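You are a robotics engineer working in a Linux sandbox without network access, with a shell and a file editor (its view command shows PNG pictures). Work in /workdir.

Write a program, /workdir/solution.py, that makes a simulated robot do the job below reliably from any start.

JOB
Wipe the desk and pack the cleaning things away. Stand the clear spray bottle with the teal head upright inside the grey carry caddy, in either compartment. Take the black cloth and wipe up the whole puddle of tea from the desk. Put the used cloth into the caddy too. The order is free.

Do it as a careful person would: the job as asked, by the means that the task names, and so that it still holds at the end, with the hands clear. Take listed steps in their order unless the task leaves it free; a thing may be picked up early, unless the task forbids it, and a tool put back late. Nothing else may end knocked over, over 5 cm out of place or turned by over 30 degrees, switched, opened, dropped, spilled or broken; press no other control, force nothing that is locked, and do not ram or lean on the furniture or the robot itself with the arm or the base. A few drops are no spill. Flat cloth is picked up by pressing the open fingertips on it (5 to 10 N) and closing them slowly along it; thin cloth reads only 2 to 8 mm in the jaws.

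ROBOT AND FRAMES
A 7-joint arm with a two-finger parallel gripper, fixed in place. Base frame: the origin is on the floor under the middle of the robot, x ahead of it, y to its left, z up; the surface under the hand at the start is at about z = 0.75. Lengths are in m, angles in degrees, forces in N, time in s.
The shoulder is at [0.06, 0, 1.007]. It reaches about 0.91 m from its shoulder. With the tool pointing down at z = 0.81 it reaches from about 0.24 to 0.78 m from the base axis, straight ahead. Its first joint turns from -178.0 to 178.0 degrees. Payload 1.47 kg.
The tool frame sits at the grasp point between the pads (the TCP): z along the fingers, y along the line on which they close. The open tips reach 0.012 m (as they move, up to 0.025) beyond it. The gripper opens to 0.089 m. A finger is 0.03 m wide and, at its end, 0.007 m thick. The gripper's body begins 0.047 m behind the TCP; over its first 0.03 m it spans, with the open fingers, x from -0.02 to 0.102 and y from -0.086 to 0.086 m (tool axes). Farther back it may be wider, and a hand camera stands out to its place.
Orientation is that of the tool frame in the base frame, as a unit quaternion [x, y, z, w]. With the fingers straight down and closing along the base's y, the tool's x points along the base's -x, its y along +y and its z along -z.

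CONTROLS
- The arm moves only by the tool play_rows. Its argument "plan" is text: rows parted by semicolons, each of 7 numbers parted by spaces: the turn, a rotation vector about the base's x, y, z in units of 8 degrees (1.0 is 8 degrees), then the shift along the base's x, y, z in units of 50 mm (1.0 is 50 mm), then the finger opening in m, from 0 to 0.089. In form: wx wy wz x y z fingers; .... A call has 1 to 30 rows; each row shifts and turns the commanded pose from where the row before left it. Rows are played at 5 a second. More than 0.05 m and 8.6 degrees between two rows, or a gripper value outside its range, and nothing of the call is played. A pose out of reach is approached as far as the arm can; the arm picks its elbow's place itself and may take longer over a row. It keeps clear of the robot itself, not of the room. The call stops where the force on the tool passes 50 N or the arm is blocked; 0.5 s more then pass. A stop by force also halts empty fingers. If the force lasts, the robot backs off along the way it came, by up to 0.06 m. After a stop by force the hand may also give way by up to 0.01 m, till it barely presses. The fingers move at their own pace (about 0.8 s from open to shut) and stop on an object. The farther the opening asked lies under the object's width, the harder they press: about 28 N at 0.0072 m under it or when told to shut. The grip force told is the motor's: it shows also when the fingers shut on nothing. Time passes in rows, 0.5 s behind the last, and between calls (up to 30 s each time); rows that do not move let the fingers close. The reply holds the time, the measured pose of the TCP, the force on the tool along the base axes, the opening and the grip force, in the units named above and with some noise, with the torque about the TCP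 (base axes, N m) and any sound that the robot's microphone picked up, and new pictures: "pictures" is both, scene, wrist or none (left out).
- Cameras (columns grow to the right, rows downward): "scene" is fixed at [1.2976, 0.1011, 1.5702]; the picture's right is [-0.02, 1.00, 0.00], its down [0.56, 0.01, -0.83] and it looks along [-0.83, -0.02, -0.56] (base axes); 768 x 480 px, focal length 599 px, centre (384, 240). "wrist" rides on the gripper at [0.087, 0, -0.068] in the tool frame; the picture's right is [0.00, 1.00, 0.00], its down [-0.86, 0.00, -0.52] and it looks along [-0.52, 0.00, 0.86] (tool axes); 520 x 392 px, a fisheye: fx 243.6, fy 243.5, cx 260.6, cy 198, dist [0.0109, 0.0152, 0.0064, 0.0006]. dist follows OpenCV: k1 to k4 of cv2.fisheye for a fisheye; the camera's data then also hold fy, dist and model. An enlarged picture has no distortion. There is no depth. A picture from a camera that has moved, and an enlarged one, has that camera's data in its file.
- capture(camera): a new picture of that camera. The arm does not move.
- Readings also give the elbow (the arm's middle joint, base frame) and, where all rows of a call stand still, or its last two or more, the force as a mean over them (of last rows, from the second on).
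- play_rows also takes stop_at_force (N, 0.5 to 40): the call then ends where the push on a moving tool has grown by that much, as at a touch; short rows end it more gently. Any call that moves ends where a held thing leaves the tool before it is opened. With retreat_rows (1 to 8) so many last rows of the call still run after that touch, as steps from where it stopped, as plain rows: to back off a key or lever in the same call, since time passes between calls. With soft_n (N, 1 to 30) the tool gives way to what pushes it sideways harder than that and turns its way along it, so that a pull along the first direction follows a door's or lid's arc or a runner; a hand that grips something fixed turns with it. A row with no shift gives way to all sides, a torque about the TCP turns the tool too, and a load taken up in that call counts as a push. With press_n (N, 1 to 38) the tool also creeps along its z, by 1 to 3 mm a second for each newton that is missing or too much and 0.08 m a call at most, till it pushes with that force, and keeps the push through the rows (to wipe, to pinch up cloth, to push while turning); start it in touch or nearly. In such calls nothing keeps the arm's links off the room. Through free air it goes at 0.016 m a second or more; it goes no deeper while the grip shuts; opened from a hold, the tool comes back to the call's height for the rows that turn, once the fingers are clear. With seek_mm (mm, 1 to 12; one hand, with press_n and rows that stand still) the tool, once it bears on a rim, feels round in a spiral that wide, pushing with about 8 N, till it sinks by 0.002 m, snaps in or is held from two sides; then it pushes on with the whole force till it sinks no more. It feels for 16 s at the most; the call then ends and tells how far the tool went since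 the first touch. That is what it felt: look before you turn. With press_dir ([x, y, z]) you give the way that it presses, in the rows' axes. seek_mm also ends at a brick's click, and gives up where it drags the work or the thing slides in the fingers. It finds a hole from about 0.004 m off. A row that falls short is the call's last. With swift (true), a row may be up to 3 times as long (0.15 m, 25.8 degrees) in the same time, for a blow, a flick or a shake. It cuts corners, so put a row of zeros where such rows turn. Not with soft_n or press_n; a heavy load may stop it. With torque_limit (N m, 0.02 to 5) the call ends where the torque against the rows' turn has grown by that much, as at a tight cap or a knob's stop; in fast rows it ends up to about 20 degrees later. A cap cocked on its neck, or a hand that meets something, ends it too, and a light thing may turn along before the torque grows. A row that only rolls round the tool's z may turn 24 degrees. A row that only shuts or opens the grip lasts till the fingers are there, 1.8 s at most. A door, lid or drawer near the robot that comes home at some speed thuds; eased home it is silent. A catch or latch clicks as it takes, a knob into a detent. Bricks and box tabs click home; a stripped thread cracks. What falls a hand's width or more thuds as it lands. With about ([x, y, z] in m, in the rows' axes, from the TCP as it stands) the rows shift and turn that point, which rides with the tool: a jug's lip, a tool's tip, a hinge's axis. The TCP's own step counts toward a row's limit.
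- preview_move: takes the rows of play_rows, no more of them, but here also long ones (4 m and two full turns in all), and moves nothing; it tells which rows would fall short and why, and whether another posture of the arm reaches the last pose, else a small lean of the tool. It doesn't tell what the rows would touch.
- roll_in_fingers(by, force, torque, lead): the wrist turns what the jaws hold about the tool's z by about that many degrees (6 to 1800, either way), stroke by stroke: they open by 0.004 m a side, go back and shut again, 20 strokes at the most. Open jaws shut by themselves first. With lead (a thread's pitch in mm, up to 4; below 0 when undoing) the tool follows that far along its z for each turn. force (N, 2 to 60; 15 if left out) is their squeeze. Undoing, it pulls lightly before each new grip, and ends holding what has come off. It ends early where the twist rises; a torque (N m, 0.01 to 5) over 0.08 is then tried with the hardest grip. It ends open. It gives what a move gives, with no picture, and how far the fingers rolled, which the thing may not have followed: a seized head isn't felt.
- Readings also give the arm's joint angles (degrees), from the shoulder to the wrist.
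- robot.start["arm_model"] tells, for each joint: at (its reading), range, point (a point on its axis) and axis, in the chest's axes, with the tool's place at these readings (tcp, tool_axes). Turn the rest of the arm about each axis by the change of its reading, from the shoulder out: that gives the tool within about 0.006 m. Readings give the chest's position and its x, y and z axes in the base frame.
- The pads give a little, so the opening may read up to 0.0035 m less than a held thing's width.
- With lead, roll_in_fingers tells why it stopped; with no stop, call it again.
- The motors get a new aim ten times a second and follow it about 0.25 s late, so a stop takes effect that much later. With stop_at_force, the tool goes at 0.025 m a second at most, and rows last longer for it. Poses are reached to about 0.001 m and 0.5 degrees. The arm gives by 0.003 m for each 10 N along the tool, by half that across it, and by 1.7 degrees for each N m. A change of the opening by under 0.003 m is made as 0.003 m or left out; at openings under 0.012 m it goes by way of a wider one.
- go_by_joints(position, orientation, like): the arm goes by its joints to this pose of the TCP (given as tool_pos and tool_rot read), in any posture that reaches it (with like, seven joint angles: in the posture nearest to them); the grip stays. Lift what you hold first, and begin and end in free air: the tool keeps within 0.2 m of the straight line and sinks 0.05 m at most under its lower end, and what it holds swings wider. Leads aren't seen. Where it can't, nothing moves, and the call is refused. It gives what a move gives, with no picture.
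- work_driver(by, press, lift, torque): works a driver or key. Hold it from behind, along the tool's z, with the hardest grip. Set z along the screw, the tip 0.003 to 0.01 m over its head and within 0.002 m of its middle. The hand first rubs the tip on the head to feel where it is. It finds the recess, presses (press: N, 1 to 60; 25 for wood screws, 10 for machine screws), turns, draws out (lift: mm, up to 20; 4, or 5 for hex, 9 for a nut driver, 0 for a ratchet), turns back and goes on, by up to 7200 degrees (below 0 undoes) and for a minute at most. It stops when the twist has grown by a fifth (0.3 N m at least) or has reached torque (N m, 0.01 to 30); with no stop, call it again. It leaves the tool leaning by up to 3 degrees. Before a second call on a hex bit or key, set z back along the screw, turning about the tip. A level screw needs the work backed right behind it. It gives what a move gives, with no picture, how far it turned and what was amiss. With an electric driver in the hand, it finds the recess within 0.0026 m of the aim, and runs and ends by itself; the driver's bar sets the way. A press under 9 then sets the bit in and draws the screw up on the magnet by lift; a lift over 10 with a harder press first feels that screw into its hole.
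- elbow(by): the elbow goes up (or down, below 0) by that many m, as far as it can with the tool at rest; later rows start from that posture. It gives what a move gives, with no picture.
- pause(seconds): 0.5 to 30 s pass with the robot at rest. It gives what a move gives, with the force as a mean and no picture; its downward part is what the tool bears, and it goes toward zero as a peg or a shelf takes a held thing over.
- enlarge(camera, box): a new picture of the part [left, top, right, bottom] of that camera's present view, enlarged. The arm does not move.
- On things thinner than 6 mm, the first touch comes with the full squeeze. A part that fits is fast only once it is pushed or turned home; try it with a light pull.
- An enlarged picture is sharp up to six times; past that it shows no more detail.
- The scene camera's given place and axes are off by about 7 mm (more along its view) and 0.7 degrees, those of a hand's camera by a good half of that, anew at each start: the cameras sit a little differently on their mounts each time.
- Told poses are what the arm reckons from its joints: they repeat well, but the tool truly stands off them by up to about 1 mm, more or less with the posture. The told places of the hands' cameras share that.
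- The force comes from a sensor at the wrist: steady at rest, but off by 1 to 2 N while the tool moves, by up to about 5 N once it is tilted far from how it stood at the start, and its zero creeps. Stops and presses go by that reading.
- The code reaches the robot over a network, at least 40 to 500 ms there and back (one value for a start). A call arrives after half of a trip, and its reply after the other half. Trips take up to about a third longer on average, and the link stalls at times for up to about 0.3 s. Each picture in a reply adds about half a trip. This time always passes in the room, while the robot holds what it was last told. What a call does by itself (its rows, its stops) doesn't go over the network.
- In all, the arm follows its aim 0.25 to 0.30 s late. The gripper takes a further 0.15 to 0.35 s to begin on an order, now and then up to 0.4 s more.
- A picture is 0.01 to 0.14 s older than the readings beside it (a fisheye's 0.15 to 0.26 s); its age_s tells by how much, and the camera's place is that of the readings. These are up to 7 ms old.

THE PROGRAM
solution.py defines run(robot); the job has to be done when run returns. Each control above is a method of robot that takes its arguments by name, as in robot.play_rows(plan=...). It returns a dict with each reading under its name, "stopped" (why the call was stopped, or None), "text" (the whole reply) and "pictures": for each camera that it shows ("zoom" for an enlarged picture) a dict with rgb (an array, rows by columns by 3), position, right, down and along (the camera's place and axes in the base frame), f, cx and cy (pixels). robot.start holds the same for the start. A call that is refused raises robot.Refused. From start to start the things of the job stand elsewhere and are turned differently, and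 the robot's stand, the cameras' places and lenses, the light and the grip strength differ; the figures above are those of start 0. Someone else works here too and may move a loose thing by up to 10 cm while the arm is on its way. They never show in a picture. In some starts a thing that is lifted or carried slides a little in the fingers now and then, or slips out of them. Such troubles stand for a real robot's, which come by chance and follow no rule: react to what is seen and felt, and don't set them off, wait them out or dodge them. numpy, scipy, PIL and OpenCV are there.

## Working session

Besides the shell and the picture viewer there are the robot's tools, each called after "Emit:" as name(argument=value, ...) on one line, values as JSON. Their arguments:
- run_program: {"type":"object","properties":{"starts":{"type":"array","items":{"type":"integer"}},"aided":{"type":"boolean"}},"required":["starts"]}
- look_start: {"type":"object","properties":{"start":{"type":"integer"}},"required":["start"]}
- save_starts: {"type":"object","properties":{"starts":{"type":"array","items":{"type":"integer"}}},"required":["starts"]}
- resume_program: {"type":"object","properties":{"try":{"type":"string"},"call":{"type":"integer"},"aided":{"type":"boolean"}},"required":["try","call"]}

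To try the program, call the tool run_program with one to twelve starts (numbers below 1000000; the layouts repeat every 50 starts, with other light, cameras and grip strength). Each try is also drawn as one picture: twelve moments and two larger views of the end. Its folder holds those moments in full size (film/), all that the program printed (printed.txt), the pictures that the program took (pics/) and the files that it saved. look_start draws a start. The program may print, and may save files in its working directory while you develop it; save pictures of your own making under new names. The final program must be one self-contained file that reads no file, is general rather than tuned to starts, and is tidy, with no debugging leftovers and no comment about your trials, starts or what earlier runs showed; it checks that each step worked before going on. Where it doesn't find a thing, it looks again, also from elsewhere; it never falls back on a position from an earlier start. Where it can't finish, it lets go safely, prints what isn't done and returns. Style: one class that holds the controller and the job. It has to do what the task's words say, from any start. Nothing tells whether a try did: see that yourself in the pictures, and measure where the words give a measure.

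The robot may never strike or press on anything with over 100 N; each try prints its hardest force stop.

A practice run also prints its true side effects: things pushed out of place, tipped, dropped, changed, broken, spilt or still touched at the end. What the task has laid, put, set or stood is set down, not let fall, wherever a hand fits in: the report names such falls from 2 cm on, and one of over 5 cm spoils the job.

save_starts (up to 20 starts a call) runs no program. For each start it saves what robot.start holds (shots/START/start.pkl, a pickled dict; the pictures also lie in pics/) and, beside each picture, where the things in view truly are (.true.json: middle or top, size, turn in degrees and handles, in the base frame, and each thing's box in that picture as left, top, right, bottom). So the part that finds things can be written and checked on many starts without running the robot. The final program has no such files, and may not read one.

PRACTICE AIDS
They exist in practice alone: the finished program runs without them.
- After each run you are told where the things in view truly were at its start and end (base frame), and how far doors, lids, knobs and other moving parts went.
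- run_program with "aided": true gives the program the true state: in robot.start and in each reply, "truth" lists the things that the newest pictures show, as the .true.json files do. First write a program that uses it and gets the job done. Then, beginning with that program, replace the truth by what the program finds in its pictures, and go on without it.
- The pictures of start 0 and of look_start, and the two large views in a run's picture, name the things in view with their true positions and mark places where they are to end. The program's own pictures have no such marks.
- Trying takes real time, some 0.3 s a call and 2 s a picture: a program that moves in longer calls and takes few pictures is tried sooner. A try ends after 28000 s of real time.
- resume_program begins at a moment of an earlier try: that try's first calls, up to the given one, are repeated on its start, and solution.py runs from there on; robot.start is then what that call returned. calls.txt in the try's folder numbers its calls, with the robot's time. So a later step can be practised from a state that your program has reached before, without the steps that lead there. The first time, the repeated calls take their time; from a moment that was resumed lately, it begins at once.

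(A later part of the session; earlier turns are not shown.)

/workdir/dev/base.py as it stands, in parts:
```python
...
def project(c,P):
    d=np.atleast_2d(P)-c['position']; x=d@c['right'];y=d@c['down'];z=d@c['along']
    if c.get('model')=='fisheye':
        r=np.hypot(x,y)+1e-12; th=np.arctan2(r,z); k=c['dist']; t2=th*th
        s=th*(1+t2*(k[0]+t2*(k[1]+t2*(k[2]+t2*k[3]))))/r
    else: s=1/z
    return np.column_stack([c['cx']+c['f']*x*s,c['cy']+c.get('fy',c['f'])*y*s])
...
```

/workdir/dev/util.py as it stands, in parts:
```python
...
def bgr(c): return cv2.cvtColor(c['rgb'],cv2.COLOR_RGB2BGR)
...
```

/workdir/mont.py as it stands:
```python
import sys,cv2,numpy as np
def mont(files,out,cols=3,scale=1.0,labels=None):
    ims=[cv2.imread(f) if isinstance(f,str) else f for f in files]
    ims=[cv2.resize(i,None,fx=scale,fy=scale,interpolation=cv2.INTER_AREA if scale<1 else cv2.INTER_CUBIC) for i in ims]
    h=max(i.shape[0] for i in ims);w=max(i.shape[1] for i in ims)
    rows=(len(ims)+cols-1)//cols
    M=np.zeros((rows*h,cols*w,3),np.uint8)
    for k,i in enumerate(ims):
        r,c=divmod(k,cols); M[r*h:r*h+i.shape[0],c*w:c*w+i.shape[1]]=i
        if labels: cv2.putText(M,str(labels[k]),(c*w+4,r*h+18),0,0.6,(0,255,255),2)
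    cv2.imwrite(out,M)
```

```bash
cd /workdir; cat > /tmp/m.py <<'E'
import sys; sys.path.insert(0,'/workdir/dev')
from util import *
np.set_printoptions(precision=2,suppress=True,linewidth=200)
def samp(c,P,r=2):
    u,v=project(c,P)[0]; u=int(round(u));v=int(round(v))
    if not(r<=u<c['rgb'].shape[1]-r and r<=v<c['rgb'].shape[0]-r): return np.full(3,np.nan)
    return np.median(c['rgb'][v-r:v+r+1,u-r:u+r+1].reshape(-1,3),0)
for i in range(0,20):
    d=pickle.load(open(f'shots/{i}/start.pkl','rb')); c=d['pictures']['wrist']
    T={t['name']:t for t in json.load(open(f'shots/{i}/pics/000_wrist.true.json'))['things']}
    cl=np.array(T['cloth']['centre']); 
    desk=samp(c,cl+[0.05,0.3,0]); 
    print(i,desk,'cloth',samp(c,cl)/desk,'floor',samp(c,cl+[-0.38,0.1,0])/desk,'tea',samp(c,cl+[-0.074,0.30,0])/desk,'kb',samp(c,cl+[-0.1,-0.55,0])/desk,'head',samp(c,[*T['spray bottle']['centre'][:2],0.985],0)/desk if 'spray bottle' in T else '')
ims=[]
for r in ('006_start6','006_start14','006_start17'):
    L=pickle.load(open(f'runs/{r}/log.pkl','rb'))
    for t,l in L:
        if 'wrist' in l['pictures'] and t in('survey','pre','lifted','over','end'): ims.append(bgr(l['pictures']['wrist']))
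mont(ims,'v/a.png',5,0.7)
E
python3 /tmp/m.py
```

```text
0 [157. 155. 153.] cloth [0.12 0.14 0.16] floor [0.23 0.21 0.19] tea [0.8  0.72 0.54] kb [0.16 0.15 0.16] head [0.12 0.28 0.27]
1 [170. 161. 160.] cloth [0.14 0.16 0.18] floor [0.27 0.25 0.23] tea [0.88 0.78 0.56] kb [nan nan nan] head [0.12 0.3  0.29]
2 [172. 174. 176.] cloth [0.13 0.16 0.19] floor [0.27 0.25 0.23] tea [0.8  0.72 0.53] kb [0.17 0.18 0.18] head [0.03 0.03 0.04]
3 [189. 180. 176.] cloth [0.16 0.18 0.2 ] floor [0.26 0.24 0.2 ] tea [0.81 0.72 0.54] kb [nan nan nan] head [0.09 0.31 0.3 ]
4 [207. 205. 206.] cloth [0.19 0.21 0.23] floor [0.25 0.23 0.21] tea [0.8  0.71 0.54] kb [nan nan nan] head [0.09 0.3  0.31]
5 [219. 218. 222.] cloth [0.17 0.19 0.2 ] floor [0.24 0.22 0.2 ] tea [0.87 0.78 0.62] kb [nan nan nan] head [0.13 0.13 0.13]
6 [166. 161. 171.] cloth [0.15 0.17 0.2 ] floor [0.22 0.19 0.17] tea [0.79 0.7  0.51] kb [nan nan nan] head [0.58 0.6  0.59]
7 [176. 174. 171.] cloth [0.15 0.18 0.2 ] floor [0.31 0.29 0.26] tea [0.9  0.8  0.57] kb [nan nan nan] head [0.12 0.3  0.3 ]
8 [175. 171. 172.] cloth [0.13 0.16 0.17] floor [nan nan nan] tea [0.78 0.71 0.52] kb [0.19 0.19 0.19] head [0.12 0.14 0.14]
9 [204. 199. 201.] cloth [0.15 0.17 0.19] floor [0.31 0.29 0.26] tea [0.81 0.72 0.54] kb [0.22 0.21 0.21] head [0.14 0.29 0.27]
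10 [160. 152. 150.] cloth [0.14 0.16 0.18] floor [0.28 0.26 0.22] tea [0.81 0.72 0.53] kb [0.19 0.18 0.17] head [0.13 0.3  0.29]
11 [181. 182. 180.] cloth [0.13 0.16 0.18] floor [0.25 0.24 0.21] tea [0.8  0.73 0.53] kb [0.19 0.19 0.19] head [0.13 0.29 0.27]
12 [206. 201. 198.] cloth [0.18 0.2  0.22] floor [0.34 0.32 0.3 ] tea [0.87 0.77 0.56] kb [nan nan nan] head [0.14 0.31 0.32]
13 [170. 168. 168.] cloth [0.15 0.17 0.19] floor [0.23 0.21 0.19] tea [0.79 0.7  0.52] kb [nan nan nan] head [0.14 0.41 0.39]
14 [191. 192. 193.] cloth [0.14 0.16 0.19] floor [0.26 0.24 0.22] tea [0.79 0.69 0.52] kb [0.2  0.18 0.19] head [0.15 0.29 0.28]
15 [194. 196. 202.] cloth [0.15 0.18 0.2 ] floor [0.34 0.32 0.29] tea [0.82 0.73 0.55] kb [0.2  0.19 0.19] head [0.14 0.3  0.3 ]
16 [191. 194. 198.] cloth [0.15 0.18 0.2 ] floor [0.29 0.28 0.25] tea [0.8  0.72 0.55] kb [0.19 0.2  0.2 ] head [0.13 0.29 0.28]
17 [202. 193. 187.] cloth [0.15 0.17 0.18] floor [nan nan nan] tea [0.81 0.72 0.53] kb [0.19 0.18 0.18] head [0.12 0.11 0.12]
18 [184. 177. 187.] cloth [0.15 0.17 0.2 ] floor [0.22 0.21 0.19] tea [0.78 0.7  0.53] kb [nan nan nan] head [0.07 0.29 0.28]
19 [191. 191. 196.] cloth [0.15 0.18 0.2 ] floor [0.26 0.24 0.21] tea [0.83 0.74 0.55] kb [nan nan nan] head [0.13 0.3  0.3 ]
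```

View /workdir/v/a.png

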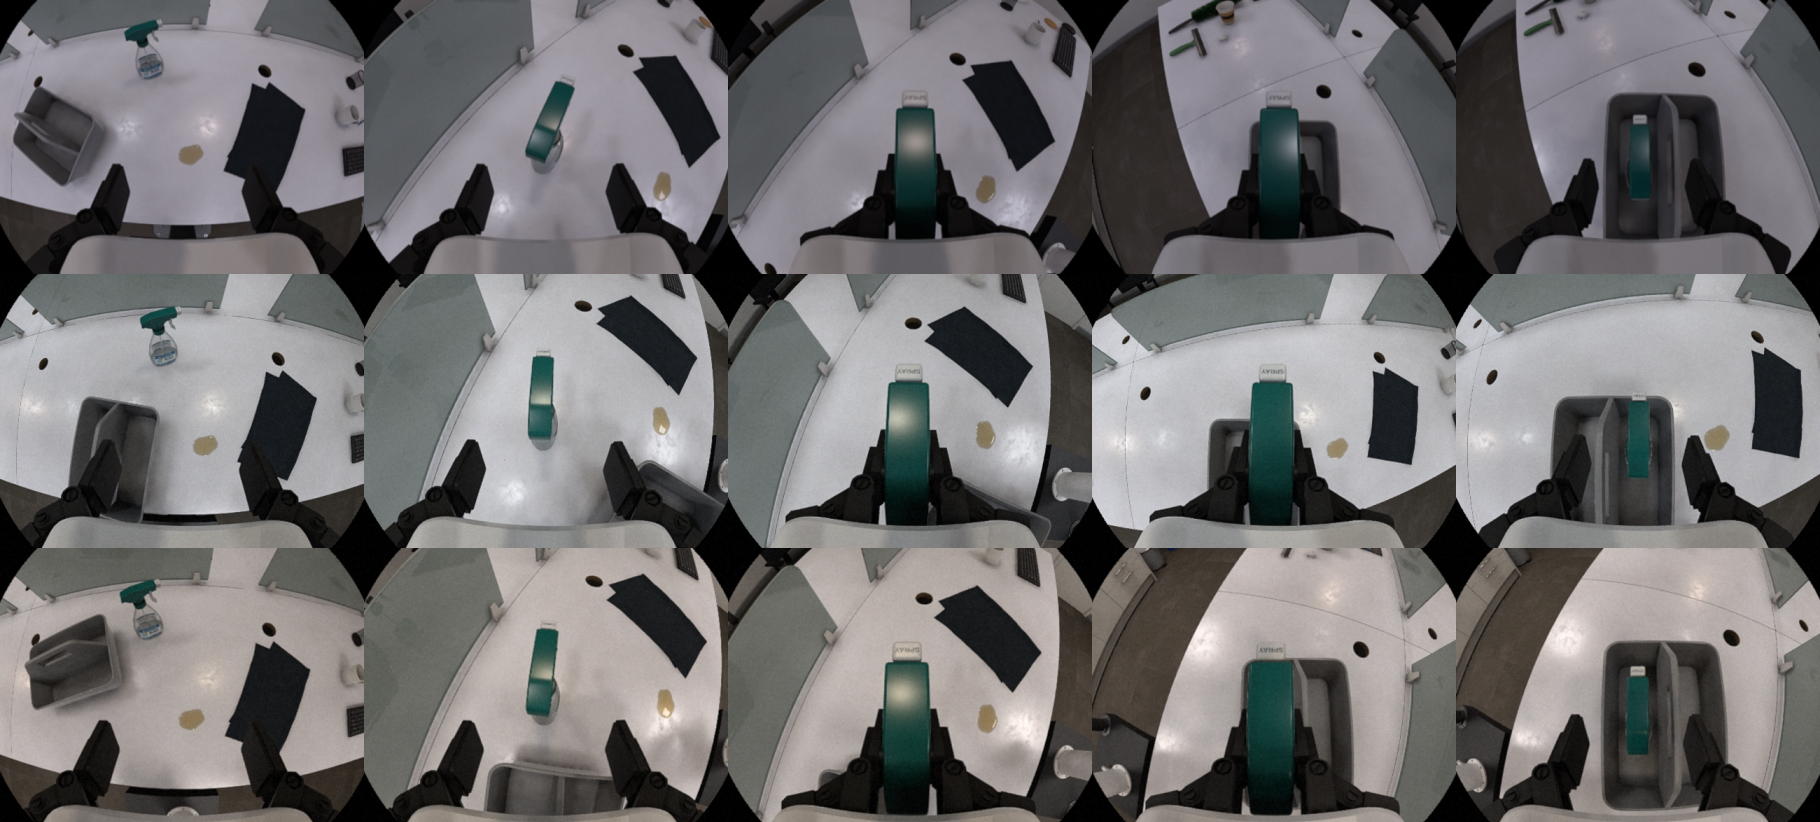

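```bash
cd /workdir; mkdir -p src; cat > src/a_head.py <<'E'
"""Wipe up the tea with the cloth, then pack the cloth and the spray bottle into the caddy.

A pose is (x, y, z, heading, pitch, roll) in metres and degrees. At zero pitch and roll the
fingers point down with the hand camera on the side of the heading; pitch swings the fingers
toward the heading and roll swings them to its left.
"""
import itertools
import math

import cv2
import numpy as np
from scipy import ndimage, optimize
from scipy.spatial.transform import Rotation

UP = np.array([0.0, 0.0, 1.0])
DESK_Z = 0.75
WORK_AREA = ((0.10, 1.02), (-0.80, 0.90))

SHOULDER = np.array([0.06, 0.0, 1.007])
ARM_SPAN = 0.648
WRIST_BACK, WRIST_ASIDE = 0.247, 0.076
OPEN, SHUT = 0.089, 0.0

CADDY_HALF = np.array([0.18, 0.13])
CADDY_CORNER = 0.035
RIM_Z, HANDLE_Z = DESK_Z + 0.11, DESK_Z + 0.21
HANDLE_HALF = 0.115

# The teal parts of the bottle, about its foot: x toward the nozzle, z along the bottle.
HEAD_PROFILES = (
    ((-0.042, 0.230), (-0.038, 0.249), (-0.010, 0.256), (0.052, 0.254), (0.052, 0.236), (0.020, 0.229)),
    ((-0.035, 0.229), (-0.020, 0.215), (0.014, 0.215), (0.021, 0.229)),
)
HEAD_WIDTH = 0.025
NECK_RINGS = ((0.0115, 0.203, 0.215), (0.017, 0.182, 0.203))
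HEAD_MIDDLE = np.array([0.002, 0.0, 0.232])


def along(heading):
    """Level unit vector of a heading."""
    return np.array([math.cos(math.radians(heading)), math.sin(math.radians(heading)), 0.0])


def heading_of(vector):
    return math.degrees(math.atan2(vector[1], vector[0]))


def wrap(angle):
    return (angle + 180.0) % 360.0 - 180.0


def turn(axis, angle):
    return Rotation.from_rotvec(np.asarray(axis, float) * angle, degrees=True).as_matrix()


def axes_of(pose):
    """The tool's axes at a pose, as the columns of a matrix."""
    swing = Rotation.from_rotvec([pose[5], -pose[4], 0.0], degrees=True).as_matrix()
    return turn(UP, pose[3]) @ swing @ np.diag([1.0, -1.0, -1.0])


def pose_at(point, heading, pitch=0.0, roll=0.0):
    return np.array([point[0], point[1], point[2], heading, pitch, roll], float)


def shifted(pose, shift):
    return pose + np.r_[shift, 0.0, 0.0, 0.0]


def at_height(pose, z):
    return np.r_[pose[:2], z, pose[3:]]


def box(xs, ys, zs):
    return np.array(list(itertools.product(xs, ys, zs)), float)


class DeskJob:
    """Controller and job in one. A step that goes wrong raises RuntimeError."""

E
cat > src/c_see.py <<'E'
    # ------------------------------------------------------------------ pictures

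    @staticmethod
    def project(view, points):
        offset = np.atleast_2d(points) - view["position"]
        x, y, z = offset @ view["right"], offset @ view["down"], offset @ view["along"]
        if view.get("model") == "fisheye":
            radius = np.hypot(x, y) + 1e-12
            angle = np.minimum(np.arctan2(radius, z), 1.6)
            scale = angle * np.polyval([*view["dist"][::-1], 1.0], angle ** 2) / radius
        else:
            scale = 1.0 / np.maximum(z, 1e-4)
        return np.column_stack([view["cx"] + view["f"] * x * scale,
                                view["cy"] + view.get("fy", view["f"]) * y * scale])

    @staticmethod
    def on_plane(view, pixels, z):
        """Where the rays of these pixels meet the level plane at height z."""
        pixels = np.atleast_2d(np.asarray(pixels, float))
        x = (pixels[:, 0] - view["cx"]) / view["f"]
        y = (pixels[:, 1] - view["cy"]) / view.get("fy", view["f"])
        depth = np.ones_like(x)
        if view.get("model") == "fisheye":
            radius = np.hypot(x, y) + 1e-12
            angle = radius
            for _ in range(8):
                angle = radius / np.polyval([*view["dist"][::-1], 1.0], angle ** 2)
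            x, y, depth = x * np.sin(angle) / radius, y * np.sin(angle) / radius, np.cos(angle)
        rays = np.outer(x, view["right"]) + np.outer(y, view["down"]) + np.outer(depth, view["along"])
        return view["position"] + rays * ((z - view["position"][2]) / np.minimum(rays[:, 2], -1e-3))[:, None]

    @staticmethod
    def sample(image, pixels):
        return ndimage.map_coordinates(image, pixels[:, ::-1].T, output=np.float32, order=1, cval=0.0)

    def paint(self, view, mask, points, origin=(0, 0), zoom=1.0):
        """Fills the outline of a convex body into a mask."""
        pixels = (self.project(view, points) - origin + 0.5) * zoom - 0.5
        hull = cv2.convexHull(np.round(np.clip(pixels, -4000, 4000) * 16).astype(np.int32))
        cv2.fillConvexPoly(mask, hull, 1, shift=4)

    def develop(self, reading, camera):
        """A picture with colours relative to the desk's, and a mask of what the hand leaves free."""
        view = dict(reading["pictures"][camera])
        rgb = cv2.GaussianBlur(view["rgb"].astype(np.float32), (0, 0), 0.7)
        blocked = np.zeros(rgb.shape[:2], np.uint8)
        if camera != "scene":
            tool = Rotation.from_quat(reading["tool_rot"]).as_matrix()
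            inner = reading["opening"] / 2 - 0.003
            parts = [box((-0.04, 0.036), np.linspace(-0.07, 0.07, 7), (-0.10, -0.048))]
            for side in (-1, 1):
                parts.append(box((-0.018, 0.018), (side * inner, side * (inner + 0.015)), (-0.03, 0.028)))
                parts.append(box((-0.021, 0.021), (side * inner, side * (inner + 0.028)), (-0.04, -0.010)))
                parts.append(box((-0.021, 0.021), (side * 0.005, side * (inner + 0.05)), (-0.08, -0.040)))
            for part in parts:
                self.paint(view, blocked, reading["tool_pos"] + part @ tool.T)
        if view.get("model") == "fisheye":
            rows, columns = np.indices(blocked.shape)
            blocked[np.hypot(columns - view["cx"], rows - view["cy"]) > 1.08 * view["f"]] = 1
        free = blocked == 0
        rows, columns = np.nonzero(free[::4, ::4])
        colours = rgb[rows * 4, columns * 4]
        spots = self.on_plane(view, np.column_stack([columns, rows]) * 4, DESK_Z)
        on_desk = (np.abs(spots[:, 0] - 0.56) < 0.34) & (np.abs(spots[:, 1]) < 0.9)
        if on_desk.sum() > 200:
            colours = colours[on_desk]
        grey = colours.mean(axis=1)
        white = np.median(colours[grey >= 0.7 * np.percentile(grey, 97)], axis=0)
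        view.update(colour=rgb / white, free=free.astype(np.float32))
        view["shade"] = np.log(view["colour"].mean(axis=2) + 0.05)
        return view

    def from_above(self, view, z, cell, area=WORK_AREA):
        """The picture laid onto the plane at height z: colours, seen cells, and each cell's place."""
        places = np.stack(np.meshgrid(np.arange(*area[0], cell), np.arange(*area[1], cell), [z],
                                      indexing="ij"), axis=-1)[:, :, 0]
        pixels = self.project(view, places.reshape(-1, 3)).astype(np.float32).reshape(*places.shape[:2], 2)
        colour = cv2.remap(view["colour"], pixels, None, cv2.INTER_LINEAR, borderMode=cv2.BORDER_REPLICATE)
        seen = cv2.remap(view["free"], pixels, None, cv2.INTER_LINEAR) > 0.99
        return colour, seen, places

    @staticmethod
    def blobs(mask, least=1):
        """The connected parts of a mask, largest first."""
        count, labels, stats, _ = cv2.connectedComponentsWithStats(mask.astype(np.uint8))
        order = sorted(range(1, count), key=lambda label: -stats[label, cv2.CC_STAT_AREA])
        return [labels == label for label in order[:12] if stats[label, cv2.CC_STAT_AREA] >= least]

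    # ------------------------------------------------------------------ finding things

    def see_tea(self, view):
        """The points of the puddle: a yellow patch with bare desk around it."""
        colour, seen, places = self.from_above(view, DESK_Z, 0.003)
        for blob in self.blobs(self.tea_coloured(colour) & seen, least=25):
            ring = ndimage.binary_dilation(blob, iterations=7) & ~ndimage.binary_dilation(blob, iterations=3)
            bare = (colour[ring].min(axis=1) > 0.55) & seen[ring]
            red, green, _ = np.median(colour[blob], axis=0)
            middle = places[blob].mean(axis=0)
            if bare.mean() > 0.7 and green > 0.82 * red and np.linalg.norm(middle - SHOULDER) < 0.82:
                return places[blob]
        return None

    @staticmethod
    def tea_coloured(colour, least=0.14):
        red, green, blue = np.moveaxis(colour, -1, 0)
        return (red - blue > least * red) & (green - blue > 0.5 * least * red) & (green > 0.42)

    @staticmethod
    def cloth_coloured(colour):
        """Black with the cloth's bluish cast; the floor, the cable holes and the keys lack the cast."""
        dark = (colour.max(axis=2) < 0.30).astype(np.float32)
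        red, green, blue = np.moveaxis(cv2.GaussianBlur(colour * dark[..., None], (0, 0), 1.5), -1, 0)
        return (dark > 0) & (blue > 1.12 * red) & (blue > 1.02 * green)

    def see_cloth(self, view, z=DESK_Z):
        """The cloth's points on the plane at z, a point well inside it, and the heading of its length."""
        cell = 0.003
        colour, seen, places = self.from_above(view, z, cell)
        mask = ndimage.binary_opening(ndimage.binary_closing(self.cloth_coloured(colour) & seen), iterations=3)
        found = self.blobs(mask, least=0.004 / cell ** 2)
        if not found:
            return None
        blob = ndimage.binary_fill_holes(found[0])
        points = places[blob]
        depth = ndimage.distance_transform_edt(blob)[blob]
        core = points[depth > 0.6 * depth.max()]
        middle = core[np.argmin(np.linalg.norm(core - points.mean(axis=0), axis=1))]
        length = np.linalg.eigh(np.cov(points[:, :2].T))[1][:, 1]
        edge = ndimage.binary_dilation(blob, iterations=3) & ~blob
        return {"points": points, "middle": middle, "heading": heading_of(length),
                "hidden": 1.0 - seen[edge].mean()}

    @staticmethod
    def rim_outline():
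        """Points round the outer edge of the caddy's rim, about its middle, and their outward normals."""
        points, normals = [], []
        half = CADDY_HALF - CADDY_CORNER
        for quarter, corner in enumerate(half * [(1, 1), (-1, 1), (-1, -1), (1, -1)]):
            for angle in (22.5, 45.0, 67.5):
                normals.append(along(90 * quarter + angle))
                points.append(np.r_[corner, 0.0] + CADDY_CORNER * normals[-1])
            for run_on in np.arange(0.0, 2 * half[quarter % 2] + 1e-6, 0.01):
                normals.append(along(90 * quarter + 90))
                points.append(np.r_[corner, 0.0] + CADDY_CORNER * normals[-1] + run_on * along(90 * quarter + 180))
        return np.array(points), np.array(normals)

    def rim_match(self, view, caddy):
        """For each rim point, how well a light band shows there and whether it is in view."""
        spin = turn(UP, caddy[2])
        points, normals = self.rim[0] @ spin.T + [caddy[0], caddy[1], RIM_Z], self.rim[1] @ spin.T
        pixels = self.project(view, np.vstack([points + offset * normals for offset in (-0.010, -0.003, 0.004)]))
        inside, band, outside = self.sample(view["shade"], pixels).reshape(3, -1)
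        seen = self.sample(view["free"], pixels).reshape(3, -1).min(axis=0) > 0.99
        seen &= (band > math.log(0.20)) | (outside > math.log(0.20))
        grey = (inside < math.log(0.75)) & (band > math.log(0.22))
        match = np.tanh((band - inside) / 0.15) + np.tanh(np.abs(outside - band) / 0.25)
        return 0.5 * match * grey * seen, seen

    def caddy_guesses(self, view):
        """Places (x, y, heading) at which straight edges line up with the caddy's four sides."""
        cell, size = 0.004, 121
        colour, seen, places = self.from_above(view, RIM_Z, cell)
        shade = cv2.GaussianBlur(np.log(colour.mean(axis=2) + 0.05), (0, 0), 0.8)
        slope = np.dstack(np.gradient(shade)) * ndimage.binary_erosion(seen, iterations=2)[..., None]
        bare = (seen & (shade > math.log(0.8))).astype(np.float32)
        ranked = []
        for heading in range(0, 180, 3):
            sides = along(heading)[:2], along(heading + 90)[:2]
            score = 0.0
            for k in (0, 1):
                edge = np.clip((np.abs(slope @ sides[k]) - np.abs(slope @ sides[1 - k])) / 0.05, 0.0, 1.0)
                kernel = np.zeros((size, size), np.float32)
                for sign, run_on in itertools.product((-1, 1), np.arange(-0.85, 0.85, 0.02)):
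                    spot = sign * (CADDY_HALF[k] - 0.003) * sides[k] + run_on * CADDY_HALF[1 - k] * sides[1 - k]
                    kernel[tuple(np.round(spot / cell).astype(int) + size // 2)] += 1.0
                image = edge.astype(np.float32) - cv2.erode(bare, np.ones((5, 5)))
                score = score + cv2.filter2D(image, -1, kernel / kernel.sum(), borderType=cv2.BORDER_CONSTANT)
            best = np.unravel_index(np.argmax(score), score.shape)
            ranked.append((score[best], np.r_[places[best][:2], heading]))
        guesses = []
        for _, guess in sorted(ranked, key=lambda entry: -entry[0]):
            if all(self.caddy_shift(guess, other) > 0.03 for other in guesses):
                guesses.append(guess)
        return guesses[:4]

    @staticmethod
    def caddy_shift(one, other):
        """About how far the caddy's ends travel between two of its places."""
        angle = abs(wrap(2 * (one[2] - other[2]))) / 2
        return float(np.hypot(*(one[:2] - other[:2])) + math.radians(angle) * CADDY_HALF[0])

    def see_caddy(self, view, guesses=None):
        """The caddy's place (x, y, heading), if enough of its rim shows."""
        fits = []
        for guess in self.caddy_guesses(view) if guesses is None else guesses:
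            fits.append(self.climb(lambda place: self.rim_match(view, place)[0].sum(), guess, (0.005, 0.005, 2.0)))
        caddy, _ = max(fits, key=lambda fit: fit[1])
        match, seen = self.rim_match(view, caddy)
        ends = np.abs(self.rim[1][:, 0]) > 0.7
        if match[ends].sum() < 8 or match[~ends].sum() < 12 or match[seen].mean() < 0.45:
            return None
        return caddy

    @staticmethod
    def climb(score, start, steps):
        """A local maximum of score near start, and its value."""
        start, steps = np.asarray(start, float), np.asarray(steps, float)
        for scale in (1.0, 0.5):
            simplex = np.vstack([np.zeros(len(start)), np.eye(len(start))]) * scale
            result = optimize.minimize(lambda x: -score(start + x * steps), simplex[0], method="Nelder-Mead",
                                       options={"initial_simplex": simplex, "xatol": 0.05, "fatol": np.inf})
            start = start + result.x * steps
        return start, -result.fun

    @staticmethod
    def head_parts():
        parts = [np.array([(x, y, z) for x, z in profile for y in (-HEAD_WIDTH / 2, HEAD_WIDTH / 2)])
                 for profile in HEAD_PROFILES]
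        for radius, *heights in NECK_RINGS:
            parts.append(np.array([radius * along(angle) + z * UP for angle in range(0, 360, 30) for z in heights]))
        return parts

    def teal_patch(self, view):
        """The spray head's pixels, as an enlarged cut-out of the picture."""
        red, green, blue = np.moveaxis(view["colour"], -1, 0)
        tint = (green - red) / (green + 0.03)
        teal = (tint > 0.25) & (blue < 1.15 * green) & (blue > 0.72 * green) & (green > 0.07)
        for blob in self.blobs(ndimage.binary_closing(teal, iterations=2), least=60):
            rows, columns = np.nonzero(blob)
            middle = self.on_plane(view, [columns.mean(), rows.mean()], DESK_Z + 0.12)[0]
            if np.percentile(tint[blob], 75) < 0.4 or np.linalg.norm(middle[:2]) > 1.3:
                continue
            size = max(np.ptp(rows), np.ptp(columns))
            top, left = max(rows.min() - size // 3, 0), max(columns.min() - size // 3, 0)
            window = np.s_[top:rows.max() + size // 3, left:columns.max() + size // 3]
            zoom = 110.0 / size
            mask, free = (cv2.resize(image[window].astype(np.float32), None, fx=zoom, fy=zoom)
                          for image in (ndimage.binary_fill_holes(blob), view["free"]))
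            return {"view": view, "mask": mask, "counted": np.maximum(free, mask), "origin": (left, top),
                    "zoom": zoom, "middle": (columns.mean(), rows.mean())}
        return None

    def head_match(self, patch, foot, axes):
        """Overlap, from 0 to 1, of the teal pixels with the head of a bottle at this place."""
        drawn = np.zeros(patch["mask"].shape, np.uint8)
        for part in self.head:
            self.paint(patch["view"], drawn, foot + part @ axes.T, patch["origin"], patch["zoom"])
        common = (drawn * patch["mask"]).sum()
        return common / ((drawn * patch["counted"]).sum() + patch["mask"].sum() - common)

    def see_standing_bottle(self, views, floor=DESK_Z):
        """The foot and the nozzle's heading of an upright bottle, with how well they fit the pictures."""
        patches = [patch for patch in map(self.teal_patch, views) if patch]
        if not patches:
            return None

        def score(place):
            foot, axes = np.r_[place[:2], floor], turn(UP, place[2])
            return np.mean([self.head_match(patch, foot, axes) for patch in patches])

        middle = self.on_plane(patches[0]["view"], patches[0]["middle"], floor + HEAD_MIDDLE[2])[0]
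        fits = [self.climb(score, np.r_[middle[:2], heading], (0.006, 0.006, 15.0)) for heading in range(0, 360, 45)]
        place, fit = max(fits, key=lambda entry: entry[1])
        return {"foot": np.r_[place[:2], floor], "heading": wrap(place[2]), "fit": fit}

E
cat > /tmp/t.py <<'E'
import sys,time; sys.path.insert(0,'/workdir/dev')
from util import *
ns={}; exec(open('src/a_head.py').read()+open('src/c_see.py').read(),ns)
J=ns['DeskJob'](); J.rim=J.rim_outline(); J.head=J.head_parts(); wrap=ns['wrap']
np.set_printoptions(precision=0,suppress=True,linewidth=200)
items=[]
for i in range(20):
    d=pickle.load(open(f'shots/{i}/start.pkl','rb')); T={}
    for c in('scene','wrist'): T.update({t['name']:t for t in json.load(open(f'shots/{i}/pics/000_{c}.true.json'))['things']})
    items.append((str(i),d,T))
for r in ('006_start6','006_start14','006_start17'):
    for t,l in pickle.load(open(f'runs/{r}/log.pkl','rb')):
        if 'wrist' in l['pictures'] and t in('survey','pre','over','end'): items.append((r[4:]+t,l,{x['name']:x for x in l['truth']}))
print(items[-1][1].keys())
ims=[]
for n,d,T in items:
    if 'tool_rot' not in d: continue
    t0=time.time(); v=J.develop(d,'wrist'); c=J.see_caddy(v); t1=time.time(); b=J.see_standing_bottle([v]); t2=time.time(); cl=J.see_cloth(v); tea=J.see_tea(v)
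    C=T['cleaning caddy']; s=n
    m,se=J.rim_match(v,np.r_[C['centre'][:2],C['yaw']] if c is None else c)
    s+=' C %s q%.2f n%d'%(None if c is None else np.r_[(c[:2]-C['centre'][:2])*1e3,wrap(2*(c[2]-C['yaw']))/2],m[se].mean(),se.sum())
    if b and 'spray bottle' in T: s+=' B %s %.2f'%(np.r_[(b['foot'][:2]-T['spray bottle']['centre'][:2])*1e3,wrap(b['heading']-T['spray bottle']['yaw'])],b['fit'])
    if cl and 'cloth' in T: s+=' L %s %.0f %.2f'%((cl['middle'][:2]-T['cloth']['centre'][:2])*1e3,cl['heading'],cl['hidden'])
    if tea is not None: s+=' T %s %d'%(tea.mean(0)[:2]*1e3,len(tea))
    print(s,'%.1f %.1f'%(t1-t0,t2-t1))
    im=bgr(v); im[v['free']==0]=im[v['free']==0]//2+np.array([0,0,90],np.uint8); ims.append(im)
mont(ims[:2]+ims[-2:],'v/a.png',2)
E
python3 /tmp/t.py
```

```text
dict_keys(['stopped', 'text', 'taken', 'truth', 'pictures'])
0 C [14. 16.  0.] q0.89 n76 B [10.  7.  4.] 0.90 L [-4.  9.] 149 0.14 T [454. -24.] 445 0.5 0.1
1 C [ 2. -2. -0.] q0.90 n100 B [ 9. -4. -1.] 0.94 L [ 3. -9.] 152 0.00 T [498. -85.] 482 0.5 0.1
2 C [-2.  1. -1.] q0.78 n63 L [-3.  7.] 155 0.15 T [ 499. -133.] 435 0.5 0.0
3 C [8. 4. 0.] q0.91 n104 B [ 15.   2. -14.] 0.93 L [-1.  9.] 153 0.00 T [452. -75.] 433 0.5 0.1
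4 C [ 4.  6. -0.] q0.84 n101 B [ 10.   3. -13.] 0.95 L [2. 9.] 153 0.00 T [450. -23.] 435 0.5 0.1
5 C [ 0.  4. -1.] q0.91 n105 B [ 2. 27. 71.] 1.00 L [-10.   9.] 153 0.00 T [441. -74.] 439 0.5 0.1
6 C [-2.  4. -0.] q0.79 n90 B [-23.   7. -10.] 1.00 L [-3. 13.] 152 0.00 T [494. -22.] 431 0.5 0.1
7 C [-0. 14. -0.] q0.84 n104 B [ 8.  3. -4.] 0.96 L [-3.  0.] 152 0.04 T [495. -26.] 471 0.5 0.1
8 C [ 1.  4. -0.] q0.79 n107 B [ -6. -14.  -2.] 1.00 L [-19.   1.] 147 0.13 T [441. -31.] 448 0.5 0.1
9 C [-1. 14. -0.] q0.86 n87 B [3. 7. 0.] 0.96 L [-13.   7.] 147 0.12 T [ 446. -125.] 444 0.5 0.1
10 C [4. 2. 0.] q0.91 n112 B [10.  2. -3.] 0.93 L [-9.  6.] 143 0.15 T [504. -78.] 461 0.5 0.1
11 C [ 2.  3. -0.] q0.91 n112 B [-4. -2.  8.] 0.84 L [-16.  11.] 145 0.17 T [448. -76.] 441 0.5 0.1
12 C [2. 3. 0.] q0.90 n102 B [ 6.  2. -4.] 0.95 L [-1.  4.] 151 0.07 T [448. -26.] 469 0.5 0.1
13 C [-4.  1.  0.] q0.88 n112 B [-13.   2.   3.] 0.87 L [-7. 17.] 153 0.00 T [ 443. -121.] 436 0.5 0.1
14 C [ 3. 11. -0.] q0.93 n112 B [-3.  0.  3.] 0.94 L [-7. 12.] 151 0.10 T [447. -75.] 439 0.5 0.1
15 C [ 1.  1. -0.] q0.93 n100 B [ 0. -1. -1.] 0.95 L [-10.   2.] 144 0.14 T [ 449. -131.] 449 0.5 0.1
16 C [-2.  1.  1.] q0.72 n112 B [-15.   3.   3.] 0.95 L [-7. 18.] 155 0.16 T [448. -75.] 419 0.5 0.1
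17 C [ 4. 14.  1.] q0.83 n112 L [2. 1.] 153 0.05 T [447. -29.] 450 0.5 0.0
18 C [ 8. -1.  1.] q0.91 n93 B [ 7.  1. -4.] 0.95 L [11.  6.] 152 0.00 T [456. -77.] 446 0.5 0.1
19 C [1. 5. 1.] q0.85 n112 B [11.  0.  3.] 0.94 L [ 5. -3.] 152 0.00 T [451. -79.] 467 0.5 0.1
```

```bash
cd /workdir; cat > /tmp/t2.py <<'E'
import sys,time; sys.path.insert(0,'/workdir/dev')
from util import *
ns={}; exec(open('src/a_head.py').read()+open('src/c_see.py').read(),ns)
J=ns['DeskJob'](); J.rim=J.rim_outline(); J.head=J.head_parts(); wrap=ns['wrap']
np.set_printoptions(precision=1,suppress=True,linewidth=200)
Z=[]
for i in range(20):
    d=pickle.load(open(f'shots/{i}/start.pkl','rb')); T={t['name']:t for t in json.load(open(f'shots/{i}/pics/000_wrist.true.json'))['things']}
    v=J.develop(d,'wrist'); ns['RIM_Z']=0.86; c=J.see_caddy(v); C=T['cleaning caddy']
    def sc(x):
        ns['RIM_Z']=x[3]; return J.rim_match(v,x[:3])[0].sum()
    x,s=J.climb(sc,np.r_[c,0.86],(.004,.004,1,.005)); x,s=J.climb(sc,x,(.004,.004,1,.005))
    Z.append(np.r_[(x[:2]-C['centre'][:2])*1e3,x[3]*1e3])
Z=np.array(Z); print(Z.T); print(Z.mean(0),Z.std(0))
ims=[]
L=pickle.load(open('runs/006_start14/log.pkl','rb'))
for t,l in L:
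    if 'wrist' in l['pictures'] and t in('survey','lifted'):
        c=l['pictures']['wrist']; y=c['right']; z=-0.52*c['down']+0.857*c['along']; z/=np.linalg.norm(z); x=np.cross(y,z)
        R=np.column_stack([x,y,z]); l.update(tool_rot=Rot.from_matrix(R).as_quat(),tool_pos=c['position']-R@[0.087,0,-0.068],opening=0.089 if t=='survey' else 0.025)
        v=J.develop(l,'wrist'); im=bgr(v); im[v['free']==0]=im[v['free']==0]+np.array([0,0,60],np.uint8); ims.append(im)
mont(ims,'v/a.png',2)
E
python3 /tmp/t2.py
```

```text
[[ 15.5   2.4   2.5   7.6   3.7  -3.2  10.   -1.9   0.6  -1.3   5.    3.9   2.3   1.4   3.    1.    1.3   3.4   7.1   0.7]
 [ 18.7  -1.    0.6   4.1   6.1   4.7   4.4  11.2   4.4  14.9   3.3   7.4   3.8   2.2  10.4   0.6   7.8  13.6  -0.6   4.2]
 [857.1 857.1 854.7 861.6 860.2 863.8 847.  865.2 858.  859.  858.5 854.3 858.6 852.5 860.8 860.  852.5 860.2 860.8 866.1]]
[  3.3   6.  858.4] [4.2 5.2 4.5]
```

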